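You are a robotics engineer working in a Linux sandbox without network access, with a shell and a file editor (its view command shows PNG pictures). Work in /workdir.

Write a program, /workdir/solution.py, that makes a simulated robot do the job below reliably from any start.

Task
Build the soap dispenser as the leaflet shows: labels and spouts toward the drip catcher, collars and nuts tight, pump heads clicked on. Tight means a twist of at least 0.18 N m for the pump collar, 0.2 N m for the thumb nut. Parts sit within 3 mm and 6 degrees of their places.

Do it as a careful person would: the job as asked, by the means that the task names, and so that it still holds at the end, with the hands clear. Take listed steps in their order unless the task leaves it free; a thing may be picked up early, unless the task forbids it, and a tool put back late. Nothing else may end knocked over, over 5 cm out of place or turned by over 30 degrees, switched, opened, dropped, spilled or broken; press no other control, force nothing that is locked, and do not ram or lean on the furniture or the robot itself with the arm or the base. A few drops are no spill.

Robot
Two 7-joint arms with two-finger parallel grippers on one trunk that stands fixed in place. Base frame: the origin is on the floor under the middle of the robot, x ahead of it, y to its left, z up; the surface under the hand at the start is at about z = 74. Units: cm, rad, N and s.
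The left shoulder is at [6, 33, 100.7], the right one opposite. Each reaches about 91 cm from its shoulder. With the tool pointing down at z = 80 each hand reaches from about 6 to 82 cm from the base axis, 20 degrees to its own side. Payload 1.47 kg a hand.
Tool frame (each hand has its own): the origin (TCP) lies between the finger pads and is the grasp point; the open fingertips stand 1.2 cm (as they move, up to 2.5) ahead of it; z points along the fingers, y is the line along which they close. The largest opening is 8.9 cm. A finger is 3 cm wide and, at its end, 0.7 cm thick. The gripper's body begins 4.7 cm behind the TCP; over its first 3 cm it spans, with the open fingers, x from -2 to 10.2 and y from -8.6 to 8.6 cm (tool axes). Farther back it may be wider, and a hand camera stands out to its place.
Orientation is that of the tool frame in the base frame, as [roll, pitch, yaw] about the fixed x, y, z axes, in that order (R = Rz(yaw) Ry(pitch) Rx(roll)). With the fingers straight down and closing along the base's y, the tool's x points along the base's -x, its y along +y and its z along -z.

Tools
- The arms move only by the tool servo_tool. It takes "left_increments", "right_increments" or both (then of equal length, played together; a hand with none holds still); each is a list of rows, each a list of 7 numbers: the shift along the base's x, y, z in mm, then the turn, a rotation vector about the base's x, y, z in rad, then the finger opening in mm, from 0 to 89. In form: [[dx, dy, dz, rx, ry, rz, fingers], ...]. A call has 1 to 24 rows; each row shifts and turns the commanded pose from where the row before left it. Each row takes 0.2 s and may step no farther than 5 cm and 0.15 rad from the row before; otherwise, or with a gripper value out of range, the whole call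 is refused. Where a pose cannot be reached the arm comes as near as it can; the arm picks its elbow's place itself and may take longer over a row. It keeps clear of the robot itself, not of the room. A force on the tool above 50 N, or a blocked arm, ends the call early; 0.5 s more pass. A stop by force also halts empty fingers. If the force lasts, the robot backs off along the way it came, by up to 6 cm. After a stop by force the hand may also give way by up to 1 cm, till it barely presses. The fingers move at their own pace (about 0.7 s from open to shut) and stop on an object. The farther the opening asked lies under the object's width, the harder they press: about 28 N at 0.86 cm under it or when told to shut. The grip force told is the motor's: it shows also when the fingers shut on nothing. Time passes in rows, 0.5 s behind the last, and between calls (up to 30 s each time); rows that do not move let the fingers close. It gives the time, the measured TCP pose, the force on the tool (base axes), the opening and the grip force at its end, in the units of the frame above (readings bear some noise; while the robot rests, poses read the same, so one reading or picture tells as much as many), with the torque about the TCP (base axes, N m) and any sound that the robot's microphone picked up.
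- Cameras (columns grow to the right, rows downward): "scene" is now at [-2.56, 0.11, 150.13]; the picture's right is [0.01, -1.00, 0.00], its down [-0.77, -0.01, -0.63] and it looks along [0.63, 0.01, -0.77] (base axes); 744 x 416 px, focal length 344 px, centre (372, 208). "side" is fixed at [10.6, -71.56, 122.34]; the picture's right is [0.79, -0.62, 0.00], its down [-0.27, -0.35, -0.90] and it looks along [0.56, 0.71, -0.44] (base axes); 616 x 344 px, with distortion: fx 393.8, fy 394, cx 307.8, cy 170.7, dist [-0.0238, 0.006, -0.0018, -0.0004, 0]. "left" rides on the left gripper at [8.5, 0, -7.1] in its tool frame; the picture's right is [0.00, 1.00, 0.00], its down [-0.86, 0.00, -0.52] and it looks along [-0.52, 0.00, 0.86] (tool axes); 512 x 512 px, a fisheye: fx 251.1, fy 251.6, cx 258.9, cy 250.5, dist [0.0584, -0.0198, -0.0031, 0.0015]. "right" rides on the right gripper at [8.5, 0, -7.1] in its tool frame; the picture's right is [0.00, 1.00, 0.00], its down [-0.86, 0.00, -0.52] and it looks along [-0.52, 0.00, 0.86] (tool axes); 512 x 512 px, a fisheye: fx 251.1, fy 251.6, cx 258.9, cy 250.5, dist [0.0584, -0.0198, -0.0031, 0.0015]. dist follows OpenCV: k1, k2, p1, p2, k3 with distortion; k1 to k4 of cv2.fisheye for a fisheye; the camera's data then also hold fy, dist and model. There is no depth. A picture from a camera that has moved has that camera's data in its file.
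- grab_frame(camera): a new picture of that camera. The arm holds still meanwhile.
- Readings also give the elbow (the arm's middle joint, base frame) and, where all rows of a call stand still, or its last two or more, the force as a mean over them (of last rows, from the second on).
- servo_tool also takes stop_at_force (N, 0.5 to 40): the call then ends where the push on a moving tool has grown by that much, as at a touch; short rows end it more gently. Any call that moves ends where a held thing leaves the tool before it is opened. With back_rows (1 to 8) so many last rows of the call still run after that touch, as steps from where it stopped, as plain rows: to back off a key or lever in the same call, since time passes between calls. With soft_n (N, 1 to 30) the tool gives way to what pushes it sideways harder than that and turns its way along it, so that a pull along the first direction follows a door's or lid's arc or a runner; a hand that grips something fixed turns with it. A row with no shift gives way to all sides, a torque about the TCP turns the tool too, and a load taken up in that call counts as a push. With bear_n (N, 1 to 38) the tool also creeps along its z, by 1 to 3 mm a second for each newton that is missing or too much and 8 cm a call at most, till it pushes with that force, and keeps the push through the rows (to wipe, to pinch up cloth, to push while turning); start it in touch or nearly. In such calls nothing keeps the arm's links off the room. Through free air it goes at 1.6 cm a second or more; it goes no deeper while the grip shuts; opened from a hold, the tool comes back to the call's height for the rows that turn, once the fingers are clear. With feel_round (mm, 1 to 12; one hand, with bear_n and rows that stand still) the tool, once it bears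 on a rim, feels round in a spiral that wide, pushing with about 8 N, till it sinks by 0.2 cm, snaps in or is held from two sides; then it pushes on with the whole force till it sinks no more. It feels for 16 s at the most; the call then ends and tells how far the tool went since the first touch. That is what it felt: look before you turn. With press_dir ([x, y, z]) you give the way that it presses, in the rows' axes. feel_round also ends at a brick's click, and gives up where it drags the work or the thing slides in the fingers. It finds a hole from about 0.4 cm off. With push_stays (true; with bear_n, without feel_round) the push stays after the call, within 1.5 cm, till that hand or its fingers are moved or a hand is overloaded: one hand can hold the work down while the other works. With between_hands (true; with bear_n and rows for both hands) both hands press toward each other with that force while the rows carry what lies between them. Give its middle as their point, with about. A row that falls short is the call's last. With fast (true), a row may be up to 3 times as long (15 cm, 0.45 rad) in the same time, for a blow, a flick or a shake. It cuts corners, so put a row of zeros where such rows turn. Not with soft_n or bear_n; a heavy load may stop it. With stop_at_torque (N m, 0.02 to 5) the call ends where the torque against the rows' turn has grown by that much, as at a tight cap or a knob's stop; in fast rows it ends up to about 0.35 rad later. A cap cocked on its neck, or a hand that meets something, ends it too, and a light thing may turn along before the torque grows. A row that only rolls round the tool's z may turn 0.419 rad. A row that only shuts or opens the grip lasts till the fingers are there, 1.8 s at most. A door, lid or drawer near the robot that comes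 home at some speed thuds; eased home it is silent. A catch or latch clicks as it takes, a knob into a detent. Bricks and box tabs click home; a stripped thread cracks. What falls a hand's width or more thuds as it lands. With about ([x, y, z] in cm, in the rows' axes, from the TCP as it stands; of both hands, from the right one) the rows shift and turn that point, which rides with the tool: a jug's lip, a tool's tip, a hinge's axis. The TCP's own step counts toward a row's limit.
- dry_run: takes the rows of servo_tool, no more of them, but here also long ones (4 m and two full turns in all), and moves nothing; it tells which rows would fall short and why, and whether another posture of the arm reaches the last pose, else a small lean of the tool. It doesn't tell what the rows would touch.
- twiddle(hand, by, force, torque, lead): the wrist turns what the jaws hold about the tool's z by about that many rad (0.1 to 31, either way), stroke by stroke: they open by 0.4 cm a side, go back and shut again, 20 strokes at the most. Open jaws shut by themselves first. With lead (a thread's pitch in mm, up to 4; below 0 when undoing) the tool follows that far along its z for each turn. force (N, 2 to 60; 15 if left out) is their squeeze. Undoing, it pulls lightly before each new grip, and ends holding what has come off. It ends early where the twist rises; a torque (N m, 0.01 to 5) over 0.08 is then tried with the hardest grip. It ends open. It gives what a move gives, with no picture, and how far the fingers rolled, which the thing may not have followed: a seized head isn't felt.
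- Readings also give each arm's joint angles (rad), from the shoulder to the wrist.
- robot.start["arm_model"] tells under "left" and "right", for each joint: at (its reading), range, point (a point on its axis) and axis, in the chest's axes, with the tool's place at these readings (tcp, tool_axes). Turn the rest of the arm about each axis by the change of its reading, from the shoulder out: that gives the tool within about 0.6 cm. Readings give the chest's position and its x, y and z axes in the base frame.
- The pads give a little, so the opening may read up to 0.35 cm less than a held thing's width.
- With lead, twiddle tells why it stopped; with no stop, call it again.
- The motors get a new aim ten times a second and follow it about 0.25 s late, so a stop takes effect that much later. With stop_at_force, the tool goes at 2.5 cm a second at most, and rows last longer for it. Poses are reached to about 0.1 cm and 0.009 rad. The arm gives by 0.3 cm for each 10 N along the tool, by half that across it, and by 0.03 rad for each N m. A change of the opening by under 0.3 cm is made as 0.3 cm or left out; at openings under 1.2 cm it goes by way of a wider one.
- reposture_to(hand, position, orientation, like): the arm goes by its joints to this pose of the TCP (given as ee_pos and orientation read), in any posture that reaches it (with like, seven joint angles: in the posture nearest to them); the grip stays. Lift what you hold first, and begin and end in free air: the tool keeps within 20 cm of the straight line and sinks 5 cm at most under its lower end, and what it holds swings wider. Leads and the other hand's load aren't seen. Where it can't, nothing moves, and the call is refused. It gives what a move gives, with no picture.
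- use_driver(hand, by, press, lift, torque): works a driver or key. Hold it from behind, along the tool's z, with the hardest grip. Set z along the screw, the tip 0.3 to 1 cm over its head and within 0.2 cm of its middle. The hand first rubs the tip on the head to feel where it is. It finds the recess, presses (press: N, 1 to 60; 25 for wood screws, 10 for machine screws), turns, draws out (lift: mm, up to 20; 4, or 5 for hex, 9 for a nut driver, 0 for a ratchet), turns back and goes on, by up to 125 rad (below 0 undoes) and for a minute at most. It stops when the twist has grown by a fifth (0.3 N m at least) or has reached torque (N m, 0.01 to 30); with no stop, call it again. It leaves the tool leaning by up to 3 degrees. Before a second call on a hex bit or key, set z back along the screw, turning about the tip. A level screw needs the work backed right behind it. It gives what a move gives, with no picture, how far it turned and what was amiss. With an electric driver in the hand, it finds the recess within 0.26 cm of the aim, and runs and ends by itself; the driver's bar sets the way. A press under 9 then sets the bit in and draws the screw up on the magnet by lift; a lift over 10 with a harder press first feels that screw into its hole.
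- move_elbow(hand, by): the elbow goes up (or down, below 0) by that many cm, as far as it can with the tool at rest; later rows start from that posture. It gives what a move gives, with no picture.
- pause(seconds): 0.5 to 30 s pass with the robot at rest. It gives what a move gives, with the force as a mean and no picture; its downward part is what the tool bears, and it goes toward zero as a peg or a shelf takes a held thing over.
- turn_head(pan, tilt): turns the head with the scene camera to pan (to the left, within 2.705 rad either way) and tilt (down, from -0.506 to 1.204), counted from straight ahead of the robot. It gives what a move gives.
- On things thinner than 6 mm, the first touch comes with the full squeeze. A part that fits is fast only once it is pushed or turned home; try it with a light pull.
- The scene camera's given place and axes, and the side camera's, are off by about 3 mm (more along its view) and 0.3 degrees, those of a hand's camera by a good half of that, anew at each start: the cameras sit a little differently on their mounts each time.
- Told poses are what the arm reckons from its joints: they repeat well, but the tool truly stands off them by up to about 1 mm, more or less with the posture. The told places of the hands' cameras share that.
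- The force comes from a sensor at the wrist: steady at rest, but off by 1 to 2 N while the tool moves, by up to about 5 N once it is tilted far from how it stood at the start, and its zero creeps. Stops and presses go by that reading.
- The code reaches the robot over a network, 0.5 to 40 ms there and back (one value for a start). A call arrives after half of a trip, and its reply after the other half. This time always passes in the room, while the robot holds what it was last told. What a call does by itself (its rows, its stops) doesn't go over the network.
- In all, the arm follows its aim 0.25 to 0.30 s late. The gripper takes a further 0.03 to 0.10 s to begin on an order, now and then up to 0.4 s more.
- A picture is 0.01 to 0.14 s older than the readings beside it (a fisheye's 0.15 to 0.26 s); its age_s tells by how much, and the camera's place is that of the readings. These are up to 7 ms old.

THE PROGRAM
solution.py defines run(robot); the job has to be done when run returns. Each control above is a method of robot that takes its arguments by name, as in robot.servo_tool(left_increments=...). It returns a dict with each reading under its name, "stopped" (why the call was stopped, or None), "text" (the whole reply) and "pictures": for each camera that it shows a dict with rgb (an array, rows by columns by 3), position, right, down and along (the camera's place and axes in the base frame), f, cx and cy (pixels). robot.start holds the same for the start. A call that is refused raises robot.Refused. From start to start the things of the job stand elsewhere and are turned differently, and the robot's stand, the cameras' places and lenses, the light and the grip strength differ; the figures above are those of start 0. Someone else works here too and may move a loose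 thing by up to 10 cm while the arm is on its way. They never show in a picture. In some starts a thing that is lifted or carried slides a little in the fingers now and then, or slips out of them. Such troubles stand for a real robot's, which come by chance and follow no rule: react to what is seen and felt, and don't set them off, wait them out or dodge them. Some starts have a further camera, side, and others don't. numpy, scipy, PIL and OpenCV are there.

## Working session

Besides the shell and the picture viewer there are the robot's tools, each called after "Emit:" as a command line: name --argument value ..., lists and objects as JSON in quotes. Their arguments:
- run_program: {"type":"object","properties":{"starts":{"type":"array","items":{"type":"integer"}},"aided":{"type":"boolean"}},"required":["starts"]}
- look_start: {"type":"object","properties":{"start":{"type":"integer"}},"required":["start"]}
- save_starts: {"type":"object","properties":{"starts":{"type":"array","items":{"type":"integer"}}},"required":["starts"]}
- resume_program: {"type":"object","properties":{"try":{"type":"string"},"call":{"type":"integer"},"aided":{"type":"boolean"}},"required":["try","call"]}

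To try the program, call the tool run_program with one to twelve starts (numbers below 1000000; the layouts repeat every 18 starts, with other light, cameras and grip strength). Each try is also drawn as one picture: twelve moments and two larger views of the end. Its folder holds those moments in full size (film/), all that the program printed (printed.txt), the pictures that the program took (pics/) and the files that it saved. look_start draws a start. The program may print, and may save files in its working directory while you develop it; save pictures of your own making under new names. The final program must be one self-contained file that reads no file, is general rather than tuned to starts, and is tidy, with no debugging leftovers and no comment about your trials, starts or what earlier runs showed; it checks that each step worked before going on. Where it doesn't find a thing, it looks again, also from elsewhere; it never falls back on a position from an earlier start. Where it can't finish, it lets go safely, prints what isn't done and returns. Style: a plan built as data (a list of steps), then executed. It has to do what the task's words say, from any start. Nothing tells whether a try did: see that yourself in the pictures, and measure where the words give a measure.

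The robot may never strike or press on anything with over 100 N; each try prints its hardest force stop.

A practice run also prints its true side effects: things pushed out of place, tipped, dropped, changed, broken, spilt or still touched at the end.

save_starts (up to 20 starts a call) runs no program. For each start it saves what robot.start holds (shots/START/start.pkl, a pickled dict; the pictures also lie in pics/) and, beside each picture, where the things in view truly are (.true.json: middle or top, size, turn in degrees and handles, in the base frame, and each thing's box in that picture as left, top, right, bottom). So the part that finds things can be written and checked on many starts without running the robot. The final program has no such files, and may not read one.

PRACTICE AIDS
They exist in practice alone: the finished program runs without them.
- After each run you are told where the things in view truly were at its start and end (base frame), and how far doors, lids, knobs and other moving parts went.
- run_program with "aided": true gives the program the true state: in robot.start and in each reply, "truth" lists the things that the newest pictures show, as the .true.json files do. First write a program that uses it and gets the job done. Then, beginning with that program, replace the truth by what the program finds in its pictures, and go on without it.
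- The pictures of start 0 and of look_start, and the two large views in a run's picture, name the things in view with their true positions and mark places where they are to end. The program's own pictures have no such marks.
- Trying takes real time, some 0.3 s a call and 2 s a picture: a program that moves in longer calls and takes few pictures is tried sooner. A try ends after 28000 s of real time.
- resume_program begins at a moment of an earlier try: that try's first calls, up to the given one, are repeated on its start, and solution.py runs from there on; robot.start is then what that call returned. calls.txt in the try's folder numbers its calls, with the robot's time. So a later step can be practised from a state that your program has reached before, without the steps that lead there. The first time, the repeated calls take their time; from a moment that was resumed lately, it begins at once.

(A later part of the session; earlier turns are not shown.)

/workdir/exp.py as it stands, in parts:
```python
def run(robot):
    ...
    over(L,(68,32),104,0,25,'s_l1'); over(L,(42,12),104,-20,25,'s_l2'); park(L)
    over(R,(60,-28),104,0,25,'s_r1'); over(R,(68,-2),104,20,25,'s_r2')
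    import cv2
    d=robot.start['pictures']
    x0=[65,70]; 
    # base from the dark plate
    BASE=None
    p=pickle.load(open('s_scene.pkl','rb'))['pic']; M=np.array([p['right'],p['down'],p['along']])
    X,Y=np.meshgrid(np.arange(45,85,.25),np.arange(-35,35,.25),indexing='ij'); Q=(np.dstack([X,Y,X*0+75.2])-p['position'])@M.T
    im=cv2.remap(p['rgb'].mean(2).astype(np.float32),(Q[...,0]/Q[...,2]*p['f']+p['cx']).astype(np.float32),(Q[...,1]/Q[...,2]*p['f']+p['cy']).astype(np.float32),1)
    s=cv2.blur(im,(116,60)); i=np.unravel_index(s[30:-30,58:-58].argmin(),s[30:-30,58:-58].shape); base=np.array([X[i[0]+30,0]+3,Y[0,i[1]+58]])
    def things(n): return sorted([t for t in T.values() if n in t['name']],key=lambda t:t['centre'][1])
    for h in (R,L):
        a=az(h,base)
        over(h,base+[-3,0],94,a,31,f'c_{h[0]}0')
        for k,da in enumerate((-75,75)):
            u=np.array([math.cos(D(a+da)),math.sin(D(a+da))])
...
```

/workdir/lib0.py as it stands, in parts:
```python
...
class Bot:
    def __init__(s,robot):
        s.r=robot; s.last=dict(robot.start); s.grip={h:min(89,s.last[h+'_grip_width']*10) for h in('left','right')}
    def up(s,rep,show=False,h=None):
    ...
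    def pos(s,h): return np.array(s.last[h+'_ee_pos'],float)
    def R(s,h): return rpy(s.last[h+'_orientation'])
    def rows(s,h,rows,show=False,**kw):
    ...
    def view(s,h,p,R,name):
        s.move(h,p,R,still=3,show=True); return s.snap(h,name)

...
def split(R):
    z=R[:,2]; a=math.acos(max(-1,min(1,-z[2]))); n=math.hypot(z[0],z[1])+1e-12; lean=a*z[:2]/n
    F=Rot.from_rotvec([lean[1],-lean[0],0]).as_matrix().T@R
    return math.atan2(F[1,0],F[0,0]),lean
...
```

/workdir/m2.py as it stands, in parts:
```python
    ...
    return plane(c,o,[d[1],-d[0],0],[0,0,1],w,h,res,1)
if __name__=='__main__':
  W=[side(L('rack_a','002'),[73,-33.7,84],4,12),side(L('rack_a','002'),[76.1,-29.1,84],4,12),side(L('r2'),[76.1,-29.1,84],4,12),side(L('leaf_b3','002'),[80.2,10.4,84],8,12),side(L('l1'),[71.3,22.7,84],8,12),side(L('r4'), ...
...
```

View /workdir/v/a.png

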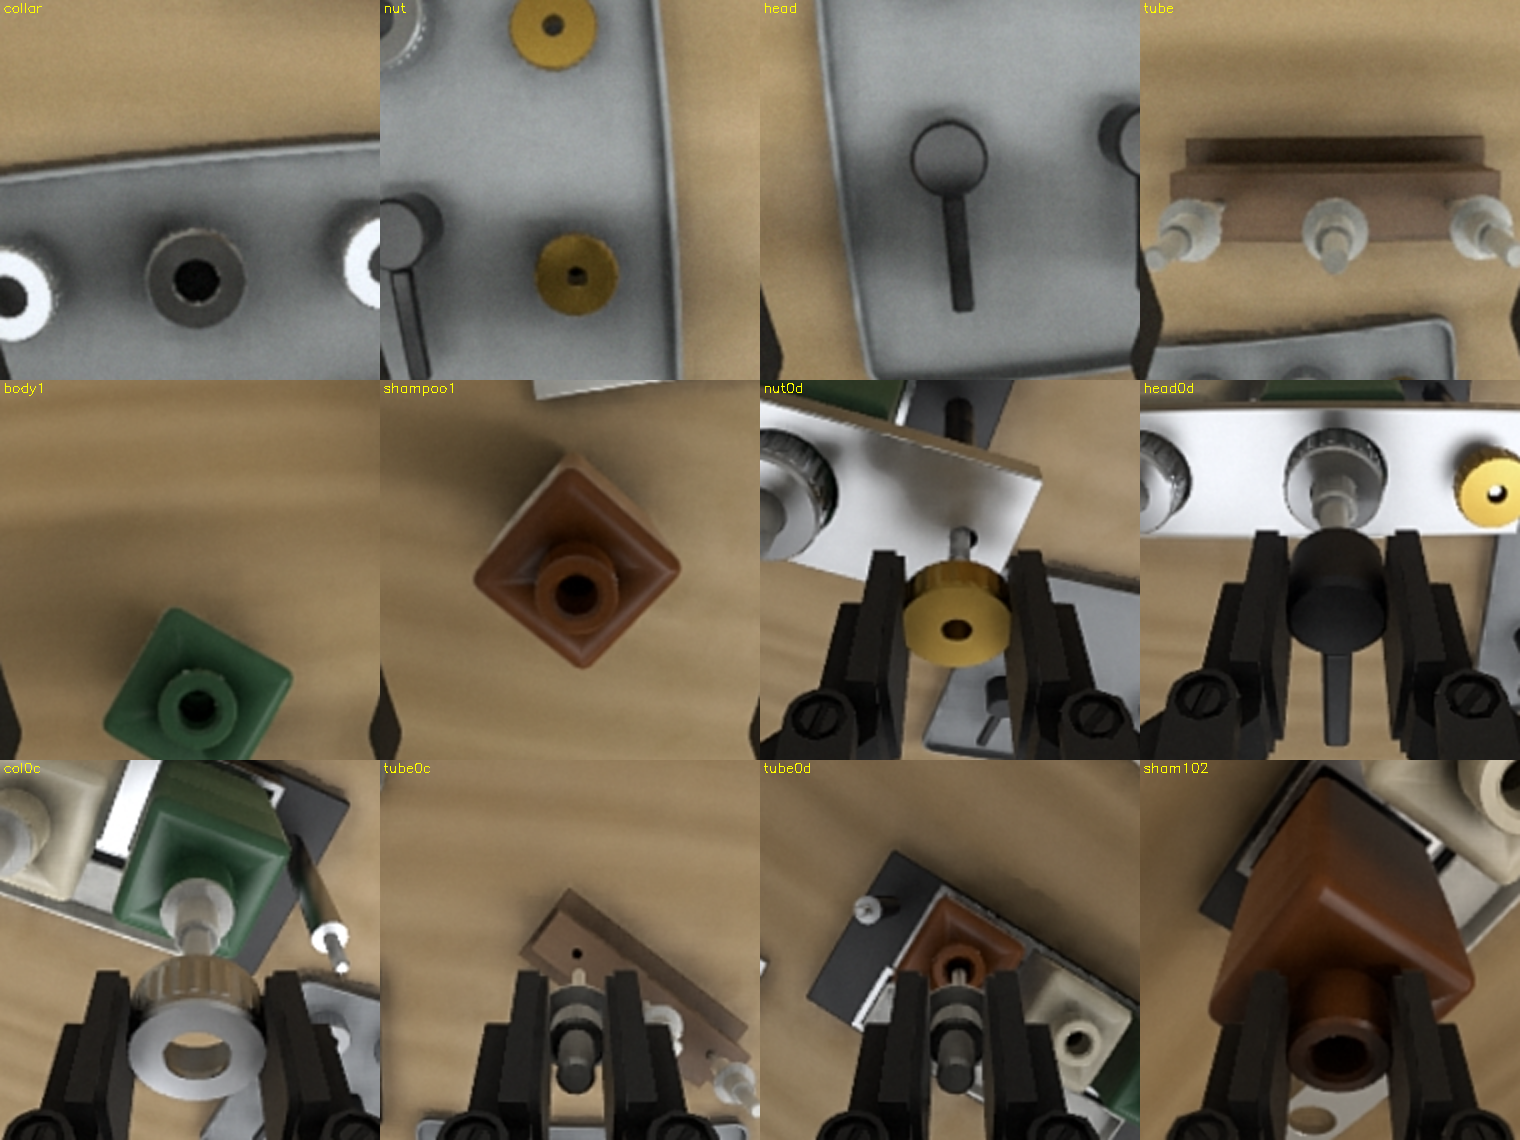

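```bash
cd /workdir; cat > src/a_geom.py <<'EOF'
import math
from dataclasses import dataclass, field, replace
from functools import cached_property

import cv2
import numpy as np
from scipy.spatial.transform import Rotation

rad = math.radians
UP = np.array([0.0, 0.0, 1.0])


# ---------------------------------------------------------------- frames

def turn(vector):
    return Rotation.from_rotvec(vector).as_matrix()


def turn_between(new, old):
    return Rotation.from_matrix(new[:3, :3] @ old[:3, :3].T).as_rotvec()


def frame(position, rotation):
    out = np.eye(4)
    out[:3, :3], out[:3, 3] = rotation, position
    return out


def upright(x, y, z, yaw=0.0):
    return frame((x, y, z), turn(UP * yaw))


def apply(pose, points):
    return np.asarray(points, float) @ pose[:3, :3].T + pose[:3, 3]


def inverse(pose):
    return np.linalg.inv(pose)


def moved(pose, twist):
    """The pose shifted by twist[:3] and turned about its own origin by twist[3:]."""
    return frame(pose[:3, 3] + twist[:3], turn(twist[3:]) @ pose[:3, :3])


def yaw_of(pose):
    return math.atan2(pose[1, 0], pose[0, 0])


def heading(angle):
    return np.array([math.cos(angle), math.sin(angle), 0.0])


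def bearing(vector):
    return math.atan2(vector[1], vector[0])


def wrap(angle, period=2 * math.pi):
    return (angle + period / 2) % period - period / 2


def apart(a, b):
    return math.hypot(a[0] - b[0], a[1] - b[1])
EOF
cat > src/b_shape.py <<'EOF'


# ---------------------------------------------------------------- shapes

@dataclass(frozen=True)
class Prism:
    """An upright prism on a rectangle with rounded corners; a cylinder if they take it all."""
    half_x: float
    half_y: float
    corner: float
    foot: float
    top: float
    x: float = 0.0
    y: float = 0.0

    def gap(self, points):
        """Level distance from the wall, below 0 inside."""
        q = np.abs(points[..., :2] - (self.x, self.y)) - (self.half_x, self.half_y) + self.corner
        return np.linalg.norm(np.maximum(q, 0), axis=-1) + np.minimum(q.max(-1), 0) - self.corner

    def holds(self, points, slack):
        z = points[..., 2]
        return (self.gap(points) < slack) & (z > self.foot - slack) & (z < self.top + slack)

    def rim(self, z, inside=0):
        """Edge samples (point, direction, sign) round the wall; inside: +1 lighter, -1 darker."""
        if self.corner == self.half_x == self.half_y:
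            angles = np.linspace(0, 2 * math.pi, int(10 + 12 * self.corner), endpoint=False)
            rows = [(*(self.corner * heading(a)), *heading(a + math.pi / 2)) for a in angles]
        else:
            rows = []
            for side in range(4):
                out, half = (self.half_x, self.half_y)[::-1 if side % 2 else 1]
                half -= self.corner + min(0.3, half / 2)
                normal, along = heading(side * math.pi / 2), heading((side + 1) * math.pi / 2)
                rows += [(*(out * normal + s * along), *along)
                         for s in np.linspace(-half, half, int(2 + 3.5 * math.sqrt(half)))]
        return np.column_stack([rows, np.full(len(rows), inside)]) + (self.x, self.y, z, 0, 0, 0, 0)

    def flanks(self, eye):
        """Edge samples on the two upright outlines that are seen from the eye."""
        if self.gap(eye) < 0.1:
            return np.zeros((0, 7))
        angles = np.linspace(0.01, 2 * math.pi, 72)
        normals = np.column_stack([np.cos(angles), np.sin(angles)])
        core = np.array([self.half_x, self.half_y]) - self.corner
        wall = np.sign(normals) * core + normals * self.corner + (self.x, self.y)
        sight = np.arctan2(*(wall - eye[:2]).T[::-1]) - bearing((self.x, self.y) - eye[:2])
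        height = self.top - self.foot
        levels = self.foot + height * np.linspace(0.15, 0.85, int(1 + 2.5 * math.sqrt(height)))
        return np.array([(*wall[pick(wrap(sight))], z, 0, 0, 1, 0)
                         for pick in (np.argmin, np.argmax) for z in levels])


def cylinder(radius, foot, top, x=0.0, y=0.0):
    return Prism(radius, radius, radius, foot, top, x, y)


def block(half_x, half_y, foot, top, x=0.0, y=0.0):
    return Prism(half_x, half_y, 0.0, foot, top, x, y)


def hidden(points, eye, solids):
    """Which points lie behind one of the solids."""
    ways = eye - points
    ways /= np.linalg.norm(ways, axis=1, keepdims=True)
    line = points[:, None] + ways[:, None] * np.geomspace(0.15, 14, 28)[:, None]
    out = np.zeros(len(points), bool)
    for solid in solids:
        out |= solid.holds(line, -0.03).any(1)
    return out


@dataclass(frozen=True, eq=False)
class Shape:
    """Solids with their edges, in a frame at the middle of the thing's foot."""
    solids: tuple
    rims: tuple
    outlined: tuple = ()

    def edges(self, eye):
        rows = np.vstack([*self.rims, *(self.solids[i].flanks(eye) for i in self.outlined)])
        return rows[~hidden(rows[:, :3], eye, self.solids)]
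EOF
cat > src/c_view.py <<'EOF'


# ---------------------------------------------------------------- pictures

def fingertip(opening):
    """How far the fingertips stand ahead of the TCP."""
    return math.sqrt(5.5 ** 2 - (opening / 2 - 0.9) ** 2) - 3.0


def finger_boxes(opening):
    """Boxes (low and high corner, tool frame) round the pad, the finger and the link on the +y side."""
    y, z = opening / 2, fingertip(opening)
    return [((-1.5, y, z - 3.6), (1.5, y + 0.75, z)),
            ((-1.5, y, z - 4.6), (1.5, y + 1.35, z - 1.3)),
            ((-1.9, y + 0.4, z - 6.5), (1.9, y + 2.5, z - 3.2)),
            ((-1.9, y + 1.0, -6.0), (1.9, max(y + 3.6, 5.6), z - 4.6))]


def corners(low, high):
    return np.array([(x, y, z) for x in (low[0], high[0]) for y in (low[1], high[1])
                     for z in (low[2], high[2])])


class View:
    """A picture and its camera; for a hand's camera also the tool pose and the finger opening."""

    def __init__(self, picture, tool=None, opening=None):
        self.rgb = np.asarray(picture["rgb"], np.float32)
        u, _, vt = np.linalg.svd(np.array([picture["right"], picture["down"], picture["along"]]).T)
        self.told = self.pose = frame(picture["position"], u @ vt)
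        self.focal = np.array([picture["f"], picture.get("fy", picture["f"])])
        self.centre = np.array([picture["cx"], picture["cy"]])
        self.fisheye = picture["dist"] if picture.get("model") == "fisheye" else None
        self.tool, self.opening = tool, opening

    @property
    def eye(self):
        return self.pose[:3, 3]

    def remount(self, correction):
        self.pose = self.told @ correction
        return self

    def project(self, points):
        q = (points - self.eye) @ self.pose[:3, :3]
        if self.fisheye is None:
            return q[..., :2] / np.maximum(q[..., 2:], 1e-3) * self.focal + self.centre
        off = np.hypot(q[..., 0], q[..., 1]) + 1e-9
        angle = np.minimum(np.arctan2(off, q[..., 2]), 1.5)
        bent = angle * np.polyval([*self.fisheye[::-1], 1], angle ** 2)
        return q[..., :2] * (bent / off)[..., None] * self.focal + self.centre

    @cached_property
    def clear(self):
        """1 where the picture shows the room, 0 on the hand itself and outside the lens's circle."""
        mask = np.ones(self.rgb.shape[:2], np.uint8)
        if self.tool is not None:
            rows, cols = np.indices(mask.shape)
            mask[np.hypot(cols - self.centre[0], rows - self.centre[1]) > 1.1 * self.focal[0]] = 0
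            body = self.project(apply(self.tool, [(3.6, 0, -4.9)]))[0]
            mask[int(body[1]):] = 0
            for box in finger_boxes(self.opening):
                for side in (1, -1):
                    outline = self.project(apply(self.tool, corners(*box) * (1, side, 1)))
                    cv2.fillConvexPoly(mask, cv2.convexHull(outline.round().astype(np.int32)), 0)
        return cv2.erode(mask, np.ones((5, 5), np.uint8), borderValue=0).astype(np.float32)

    @staticmethod
    def sample(image, pixels, mode=cv2.INTER_LINEAR):
        pixels = np.asarray(pixels, np.float32)
        out = cv2.remap(image, pixels.reshape(len(pixels), -1, 2), None, mode)
        return out.reshape(pixels.shape[:-1] + image.shape[2:])

    def find_edges(self, shape, pose, reach):
        """Look for the shape's edges within reach pixels of where the pose puts them.

        Gives the points, their normals in the picture, how far off each edge lies and its strength.
        """
        rows = shape.edges(apply(inverse(pose), self.eye))
        points = apply(pose, rows[:, :3])
        pixels = self.project(points)
        along = self.project(apply(pose, rows[:, :3] + 0.01 * rows[:, 3:6])) - pixels
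        along /= np.linalg.norm(along, axis=1, keepdims=True) + 1e-12
        normals = np.column_stack([along[:, 1], -along[:, 0]])
        steps = np.arange(-reach - 1, reach + 1.01, 0.25)
        line = pixels[:, None] + steps[:, None] * normals[:, None]
        profile = sum(self.sample(self.rgb, line + k * along[:, None], cv2.INTER_CUBIC)
                      for k in (-1, 0, 1)) / 3
        slope = (profile[:, 4:] - profile[:, :-4]) / (profile[:, 2:-2].mean(2, keepdims=True) + 50)
        sign = rows[:, 6:]
        size = np.where(sign == 0, np.sqrt((slope ** 2).mean(2)), np.maximum(sign * slope.mean(2), 0))
        before, here, after = size[:, :-2], size[:, 1:-1], size[:, 2:]
        steps = steps[3:-3]
        merit = here * (here >= before) * (here >= after) * np.exp(-0.5 * (steps / reach) ** 2)
        best = np.arange(len(rows)), merit.argmax(1)
        bend = before[best] - 2 * here[best] + after[best] - 1e-9
        offsets = steps[best[1]] + 0.25 * np.clip(0.5 * (before[best] - after[best]) / bend, -1, 1)
        strength = np.clip((here[best] - 0.012) / 0.05, 0, 1) * (merit[best] > 0)
        seen = self.sample(self.clear, pixels) > 0.99
        return points[seen], normals[seen], offsets[seen], strength[seen]

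    def drift(self, points, normals, twists, origin):
        """Pixels that each edge moves along its normal for a unit of each twist about the origin."""
        shifts = twists[:, None, :3] + np.cross(twists[:, None, 3:], points - origin)
        return ((self.project(points + 1e-4 * shifts) - self.project(points)) * normals).sum(2).T / 1e-4


def robust_step(slopes, offsets, strength, reach, state, spread):
    """The change of state that best explains the edge offsets, with a prior of this spread."""
    step = np.zeros(len(state))
    for width in np.geomspace(reach, max(0.4, reach / 5), 8):
        weight = 0.4 * strength / (1 + ((offsets - slopes @ step) / width) ** 2) ** 2
        step = np.linalg.solve((slopes.T * weight) @ slopes + np.diag(spread ** -2.0),
                               (slopes.T * weight) @ offsets - state / spread ** 2)
    return step


def fit(shape, pose, views, twists, spread, reaches=(6, 4, 2.5, 2)):
    """Move the pose by the given twists till the shape's edges lie on those in the views."""
    state, spread = np.zeros(len(twists)), np.array(spread, float)
    for reach in reaches:
        now = moved(pose, state @ twists)
        found = [view.find_edges(shape, now, reach) for view in views]
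        slopes = np.vstack([view.drift(*f[:2], twists, now[:3, 3]) for view, f in zip(views, found)])
        offsets, strength = (np.concatenate([f[i] for f in found]) for i in (2, 3))
        state += robust_step(slopes, offsets, strength, reach, state, spread)
    return moved(pose, state @ twists)


def support(shape, pose, view):
    """The share of the shape's edges that the view bears out, and the share that it could show."""
    _, _, offsets, strength = view.find_edges(shape, pose, 2)
    count = len(shape.edges(apply(inverse(pose), view.eye)))
    return (strength * np.exp(-0.5 * (offsets / 0.9) ** 2)).sum() / max(len(offsets), 1), len(offsets) / count
EOF
cat > dev.py <<'EOF'
import glob,pickle,os,sys,time
exec(''.join(open(f).read() for f in sorted(glob.glob('/workdir/src/[a-e]_*.py'))))
np.set_printoptions(precision=3,suppress=True,linewidth=200)
RUN={int(d.split('start')[1]):d for d in glob.glob('/workdir/runs/01[12]_start*')}
def loadf(f):
    d=pickle.load(open(f,'rb')); s=d['state']; p=d['pic']
    if p.get('model')!='fisheye': v=View(p); v.hand='scene'
    else:
        h=min(('left','right'),key=lambda h:np.linalg.norm(np.array(p['position'])-s[h+'_ee_pos']))
        v=View(p,frame(s[h+'_ee_pos'],Rotation.from_euler('xyz',s[h+'_orientation']).as_matrix()),s[h+'_grip_width']); v.hand=h
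    v.truth=d.get('truth'); v.name=os.path.basename(f)[:-4]
    return v
def load(s,n): return loadf(f'{RUN[s]}/{n}.pkl')
def truth(s): return pickle.load(open(RUN[s]+'/all_truth.pkl','rb'))
def tile(ims,cols,out):
    h=max(i.shape[0] for i in ims); w=max(i.shape[1] for i in ims)
    W=np.zeros(((len(ims)+cols-1)//cols*h,cols*w,3),np.uint8)
    for k,i in enumerate(ims): W[k//cols*h:k//cols*h+i.shape[0],k%cols*w:k%cols*w+i.shape[1]]=i
    cv2.imwrite(out,W)
def draw(v,shape,pose,size=380,text='',gain=1,pad=10):
    E=shape.edges(apply(inverse(pose),v.eye)); uv=v.project(apply(pose,E[:,:3]))
    c=(uv.min(0)+uv.max(0))/2; half=(uv.max(0)-uv.min(0)).max()/2+pad; sc=size/2/half
    M=np.array([[sc,0,size/2-sc*c[0]],[0,sc,size/2-sc*c[1]]])
    im=np.ascontiguousarray(np.clip(cv2.warpAffine(v.rgb*gain,M,(size,size),flags=cv2.INTER_CUBIC),0,255).astype(np.uint8)[:,:,::-1])
    for p,ok in zip(uv,v.sample(v.clear,uv)): cv2.circle(im,tuple(((M@[*p,1])*16).astype(int)),20,(0,0,255) if ok>.99 else (255,0,0),-1,cv2.LINE_AA,4)
    cv2.putText(im,text or v.name,(3,14),0,0.5,(0,255,255),1)
    return im
EOF
python3 - <<'EOF'
from dev import *
ims=[]
for f in ['runs/012_start17/tube.pkl','runs/008_start0/bar7.pkl','runs/009_start0/nut0a.pkl','runs/009_start0/nut0d.pkl','runs/006_start0/tube0c.pkl','runs/007_start0/col0c.pkl']:
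    v=loadf(f); im=np.clip(v.rgb*1.5,0,255).astype(np.uint8)[:,:,::-1].copy()
    cs,_=cv2.findContours(v.clear.astype(np.uint8),cv2.RETR_LIST,cv2.CHAIN_APPROX_NONE); cv2.drawContours(im,cs,-1,(0,0,255),1); ims.append(im)
tile(ims,3,'v/a.png')
EOF
```

```text
(no output)
```

View /workdir/v/a.png

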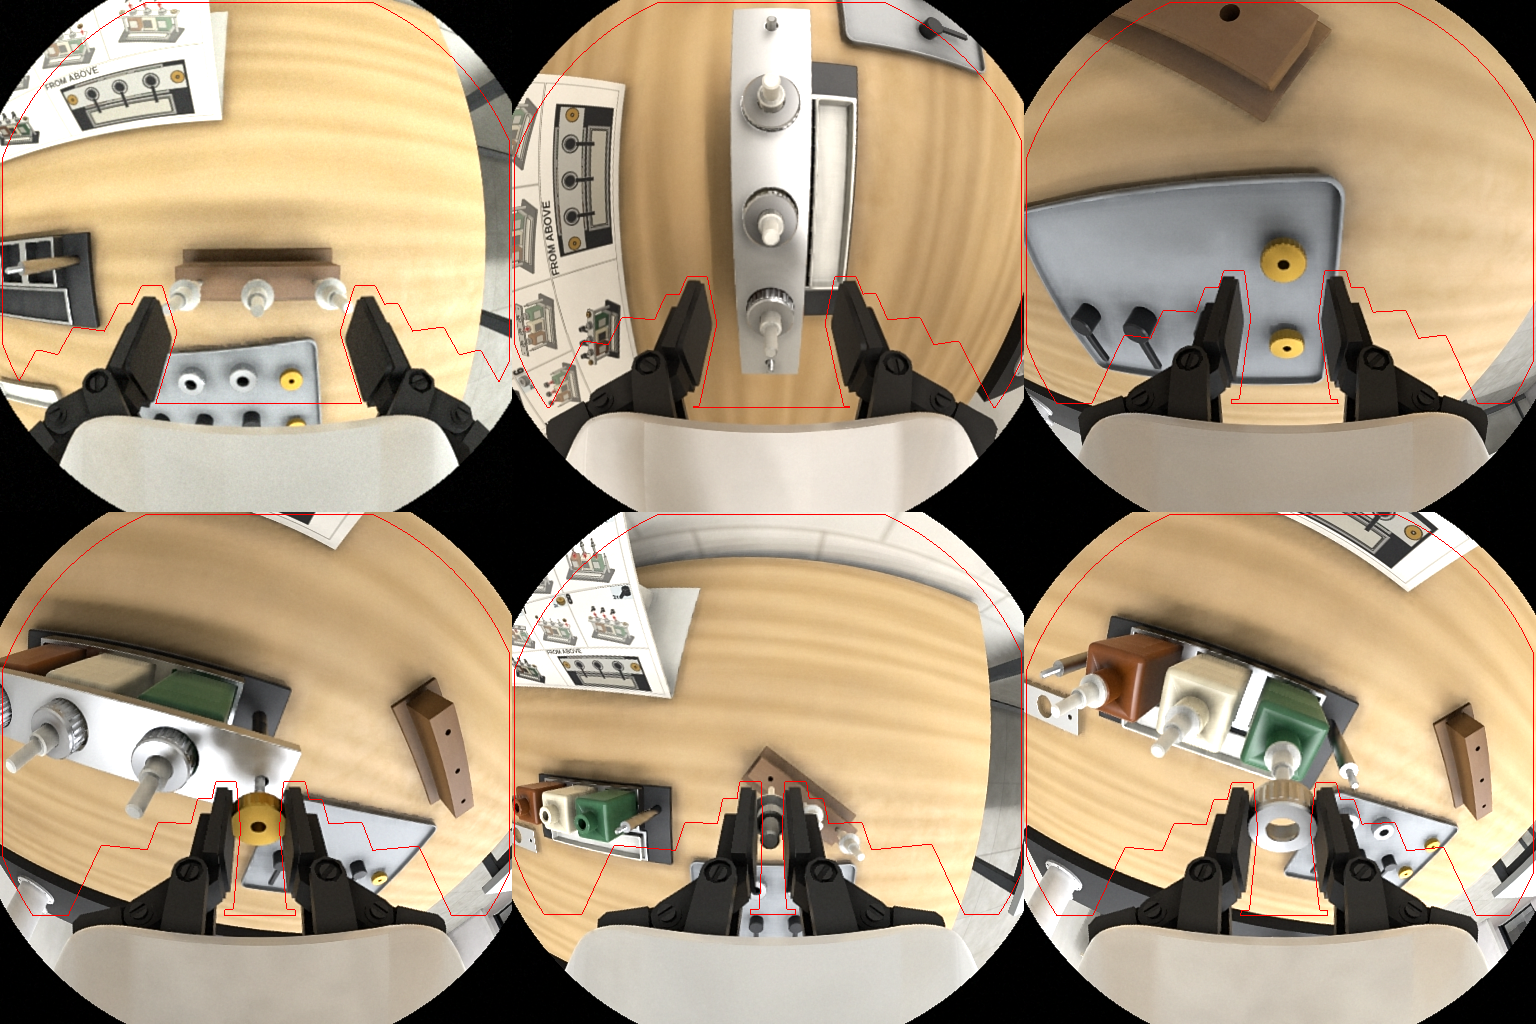

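```bash
cd /workdir; python3 - <<'EOF'
s=open('src/c_view.py').read()
a=s.index("    return [((-1.5, y, z - 3.6)"); b=s.index("def corners")
s=s[:a]+"""    return [((-1.45, y, z - 3.6), (1.45, y + 0.7, z)),
            ((-1.0, y, z - 4.6), (1.0, y + 1.35, z - 1.5)),
            ((-1.2, y + 0.4, z - 6.0), (1.2, y + 2.2, z - 3.8)),
            ((-1.2, y + 1.0, z - 7.5), (1.2, y + 3.8, z - 5.1))]


"""+s[b:]
s=s.replace("[(3.6, 0, -4.9)]","[(3.6, 0, -5.0)]")
open('src/c_view.py','w').write(s)
EOF
cat > t_base.py <<'EOF'
from dev import *
def base_shape(p):
    pk=[block(p['ph'],p['phy'],0,p['pz'],0,k*7) for k in(-1,0,1)]
    fi=block(p['chx'],p['chy'],0,p['cz'],p['cx']); fo=block(p['cox'],p['coy'],0,p['cz'],p['cx'])
    pl=block(p['lx'],p['ly'],0,p['lz'],p['lc']); wall=block(p['wx'],p['wy'],0,p['pz']-0.0)
    posts=[cylinder(0.7,1.2,10.5,0,y) for y in(-12.5,12.5)]
    return Shape((wall,*posts),(*[q.rim(q.top,-1) for q in pk],fi.rim(fi.top,-1),fo.rim(fo.top,1)[-30:-9+30-30 or None] if 0 else fo.rim(fo.top,1),pl.rim(pl.top,-1)))
P=dict(ph=2.77,phy=2.77,pz=3.25,cx=-6.1,chx=2.08,chy=10.07,cz=1.85,cox=2.49,coy=10.58,lx=6.25,ly=14.5,lz=1.2,lc=-2.75,wx=3.2,wy=10.2)
def calibrate(shape,pose,views,reaches,zs=0.001):
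    n=len(views); hands=['left','right']
    state=np.zeros(4+12+3*n); spread=np.r_[3,3,zs,0.1,np.tile([.15,.15,.15,.003,.003,.003],2),np.full(3*n,0.03)]
    tw=np.eye(6)[[0,1,2,5]]
    def put():
        for i,v in enumerate(views):
            k=4+6*hands.index(v.hand); v.remount(moved(np.eye(4),state[k:k+6]+np.r_[state[16+3*i:19+3*i],0,0,0]))
        return moved(pose,state[:4]@tw)
    for reach in reaches:
        now=put(); J=[];r=[];w=[]
        for i,v in enumerate(views):
            p,nn,o,s=v.find_edges(shape,now,reach); k=4+6*hands.index(v.hand)
            A=np.zeros((len(o),len(state))); A[:,:4]=v.drift(p,nn,tw,now[:3,3])
            A[:,k:k+6]=-v.drift(p,nn,np.kron(np.eye(2),v.pose[:3,:3].T),v.eye); A[:,16+3*i:19+3*i]=A[:,k:k+3]
            J.append(A);r.append(o);w.append(s)
        state+=robust_step(np.vstack(J),np.concatenate(r),np.concatenate(w),reach,state,spread)
    return put(),state
if __name__=='__main__':
  S=base_shape(P); ALL=[]
  for s in sorted(RUN):
    vs=[load(s,f'c_{h}{k}') for h in 'lr' for k in range(3)]
    c=vs[3]; best=max(((support(S,upright(x,y,74),c)[0],x,y) for x in (65,70) for y in range(-10,11,5)))
    # coarse by the sum of supports
    cand=[(np.mean([support(S,p,v)[0] for v in vs[:1]]),p) for x in (65,70) for y in range(-10,11,5) for p in [fit(S,upright(x,y,74),vs[:1],np.eye(6)[[0,1,5]],[1,1,.05])]]
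    pose=max(cand,key=lambda c:c[0])[1]
    pose,st=calibrate(S,pose,vs,(6,4,3,2,2))
    print(s,pose[:3,3],round(math.degrees(yaw_of(pose)),2),st[4:16],[round(support(S,pose,v)[0],2) for v in vs],np.abs(st[16:]).max().round(3))
    ALL.append((pose,vs))
  # dimension errors: mean offset (cm) for each parameter
  from scipy.optimize import least_squares
  keys=[k for k in P if k not in('wx','wy')]; J=[];r=[];w=[]
  for pose,vs in ALL:
    for v in vs:
        rows=np.vstack(S.rims); keep=~hidden(rows[:,:3],apply(inverse(pose),v.eye),S.solids)
        keep[keep]=v.sample(v.clear,v.project(apply(pose,rows[keep,:3])))>.99
        p,n,o,s=v.find_edges(S,pose,2)
        J.append(np.column_stack([((v.project(apply(pose,np.vstack(base_shape({**P,k:P[k]+1e-4}).rims)[keep,:3]))-v.project(p))*n).sum(1)/1e-4 for k in keys]+[rows[keep,6]]));r.append(o);w.append(s)
  d=robust_step(np.vstack(J),np.concatenate(r),np.concatenate(w),2,np.zeros(len(keys)+1),np.ones(len(keys)+1))
  print({k:round(P[k]+x,3) for k,x in zip(keys,d)},'bias',d[-1])
  tile([draw(v,S,ALL[3][0],500) for v in ALL[3][1]],3,'v/a.png')
EOF
python3 t_base.py
```

```text
1 [65.04  -9.897 74.   ] 0.17 [ 0.094  0.035 -0.134  0.001  0.001  0.     0.069  0.081 -0.083 -0.001  0.001 -0.001] [np.float64(0.79), np.float64(0.86), np.float64(0.84), np.float64(0.8), np.float64(0.79), np.float64(0.76)] 0.02
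2 [64.911 -0.012 74.   ] -0.09 [ 0.063  0.082 -0.083 -0.001  0.001  0.001 -0.077  0.049 -0.257 -0.    -0.001 -0.001] [np.float64(0.74), np.float64(0.73), np.float64(0.81), np.float64(0.84), np.float64(0.87), np.float64(0.87)] 0.013
3 [65.007  4.987 74.   ] -0.19 [ 0.085  0.203 -0.218 -0.002  0.001  0.001  0.052  0.109 -0.181 -0.001  0.001  0.   ] [np.float64(0.7), np.float64(0.66), np.float64(0.61), np.float64(0.77), np.float64(0.73), np.float64(0.74)] 0.009
4 [64.988 -5.017 74.   ] -0.18 [ 0.097  0.163 -0.353 -0.001  0.001 -0.     0.     0.021 -0.161 -0.    -0.     0.   ] [np.float64(0.77), np.float64(0.78), np.float64(0.8), np.float64(0.76), np.float64(0.79), np.float64(0.76)] 0.011
5 [64.921 10.124 74.   ] 0.04 [-0.017  0.092  0.127 -0.001 -0.     0.001  0.052  0.046 -0.128 -0.     0.001 -0.001] [np.float64(0.79), np.float64(0.78), np.float64(0.78), np.float64(0.72), np.float64(0.69), np.float64(0.69)] 0.017
6 [64.893 -9.992 74.   ] -0.04 [-0.009 -0.125 -0.169  0.002 -0.     0.     0.024  0.232 -0.182 -0.003  0.001  0.   ] [np.float64(0.83), np.float64(0.81), np.float64(0.88), np.float64(0.85), np.float64(0.78), np.float64(0.78)] 0.022
7 [70.078 -4.924 74.   ] -0.05 [ 0.055  0.087 -0.158 -0.001  0.001  0.001  0.037  0.126 -0.197 -0.001  0.001 -0.001] [np.float64(0.87), np.float64(0.81), np.float64(0.71), np.float64(0.86), np.float64(0.77), np.float64(0.79)] 0.028
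8 [65.061 10.001 74.   ] 0.06 [ 0.126  0.047 -0.467  0.     0.002  0.     0.116  0.186 -0.418 -0.002  0.001 -0.001] [np.float64(0.67), np.float64(0.62), np.float64(0.67), np.float64(0.87), np.float64(0.84), np.float64(0.87)] 0.018
9 [69.879  0.074 74.   ] -0.22 [ 0.066  0.238 -0.024 -0.003  0.     0.     0.102  0.027 -0.209 -0.     0.002 -0.001] [np.float64(0.84), np.float64(0.73), np.float64(0.76), np.float64(0.81), np.float64(0.91), np.float64(0.76)] 0.029
10 [65.014  5.036 74.   ] -0.03 [ 0.153  0.106  0.078 -0.001  0.002  0.001  0.048  0.272 -0.312 -0.003  0.001 -0.001] [np.float64(0.79), np.float64(0.87), np.float64(0.86), np.float64(0.84), np.float64(0.8), np.float64(0.84)] 0.013
11 [65.156  9.98  74.   ] -0.06 [ 0.097  0.047  0.026 -0.001  0.001  0.001  0.037  0.076  0.079 -0.001  0.001 -0.001] [np.float64(0.56), np.float64(0.86), np.float64(0.49), np.float64(0.83), np.float64(0.82), np.float64(0.86)] 0.009
14 [65.     0.035 74.   ] -0.08 [ 0.111  0.207  0.073 -0.002  0.002 -0.    -0.144  0.003  0.178 -0.    -0.002 -0.   ] [np.float64(0.81), np.float64(0.86), np.float64(0.79), np.float64(0.9), np.float64(0.91), np.float64(0.92)] 0.019
15 [65.061 -0.083 74.   ] -0.24 [ 0.005  0.181 -0.025 -0.002  0.001 -0.001 -0.137  0.14   0.055 -0.001 -0.002  0.001] [np.float64(0.67), np.float64(0.61), np.float64(0.55), np.float64(0.88), np.float64(0.76), np.float64(0.81)] 0.022
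16 [64.88   4.979 74.   ] 0.18 [ 0.154 -0.032 -0.202  0.001  0.002  0.    -0.047  0.19  -0.177 -0.001 -0.    -0.001] [np.float64(0.78), np.float64(0.86), np.float64(0.82), np.float64(0.82), np.float64(0.84), np.float64(0.88)] 0.011
17 [69.903  0.034 74.   ] -0.01 [ 0.13   0.061 -0.248 -0.     0.001  0.001  0.088 -0.078 -0.185  0.001  0.001 -0.   ] [np.float64(0.79), np.float64(0.8), np.float64(0.82), np.float64(0.75), np.float64(0.83), np.float64(0.8)] 0.012
{'ph': np.float64(2.822), 'phy': np.float64(2.828), 'pz': np.float64(3.22), 'cx': np.float64(-6.125), 'chx': np.float64(2.157), 'chy': np.float64(10.178), 'cz': np.float64(1.768), 'cox': np.float64(2.42), 'coy': np.float64(10.559), 'lx': np.float64(6.352), 'ly': np.float64(14.568), 'lz': np.float64(1.256), 'lc': np.float64(-2.753)} bias -0.9557938143424205
```

View /workdir/v/a.png

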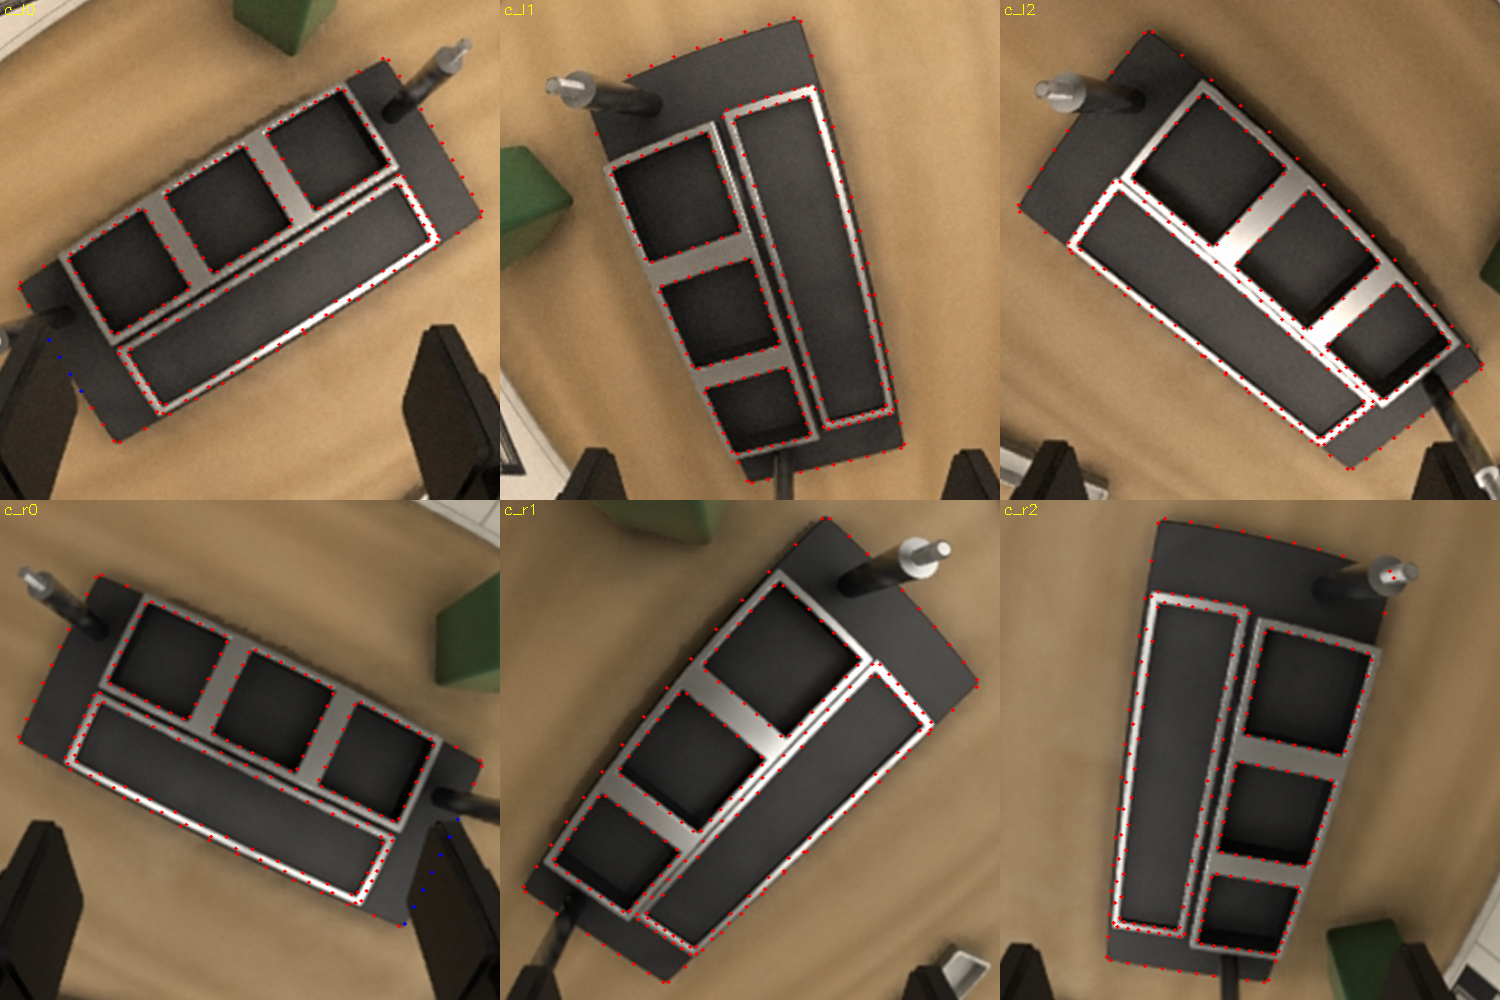

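```bash
cd /workdir; python3 - <<'EOF'
s=open('src/c_view.py').read()
s=s.replace("(profile[:, 2:-2].mean(2, keepdims=True) + 50)","(profile.mean((1, 2), keepdims=True) + 50)")
s=s.replace('np.array([picture["cx"], picture["cy"]])','np.array([picture["cx"], picture["cy"]]) - 0.5')
open('src/c_view.py','w').write(s)
s=open('t_base.py').read()
s=s.replace("    print(s,pose[:3,3],round(math.degrees(yaw_of(pose)),2),st[4:16],[round(support(S,pose,v)[0],2) for v in vs],np.abs(st[16:]).max().round(3))","    ST.append(st[4:10]); ST.append(st[10:16]); PO.append([wrap(pose[0,3],5),wrap(pose[1,3],5),yaw_of(pose)*57.3,np.mean([support(S,pose,v)[0] for v in vs])])")
s=s.replace("ALL=[]","ALL=[];ST=[];PO=[]").replace("  # dimension errors","  np.set_printoptions(precision=4); print(np.mean(ST,0),np.std(ST,0)); print(np.mean(PO,0),np.std(PO,0))\n  # dimension errors").replace("round(P[k]+x,3)","round(float(P[k]+x),3)")
s=s.replace("P=dict(ph=2.77,phy=2.77,pz=3.25,cx=-6.1,chx=2.08,chy=10.07,cz=1.85,cox=2.49,coy=10.58,lx=6.25,ly=14.5,lz=1.2,lc=-2.75","P=dict(ph=2.77,phy=2.77,pz=3.2,cx=-6.1,chx=2.1,chy=10.1,cz=1.8,cox=2.5,coy=10.55,lx=6.25,ly=14.5,lz=1.2,lc=-2.75")
open('t_base.py','w').write(s)
EOF
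python3 t_base.py
```

```text
[ 0.0098  0.0344 -0.0902 -0.0001  0.0002 -0.    ] [0.0769 0.0964 0.1664 0.0011 0.0011 0.0011]
[-0.0146  0.0186 -0.0279  0.8826] [0.0786 0.0476 0.1155 0.0432]
{'ph': 2.809, 'phy': 2.815, 'pz': 3.204, 'cx': -6.111, 'chx': 2.144, 'chy': 10.15, 'cz': 1.772, 'cox': 2.433, 'coy': 10.555, 'lx': 6.297, 'ly': 14.527, 'lz': 1.192, 'lc': -2.746} bias -0.5054491936446021
```

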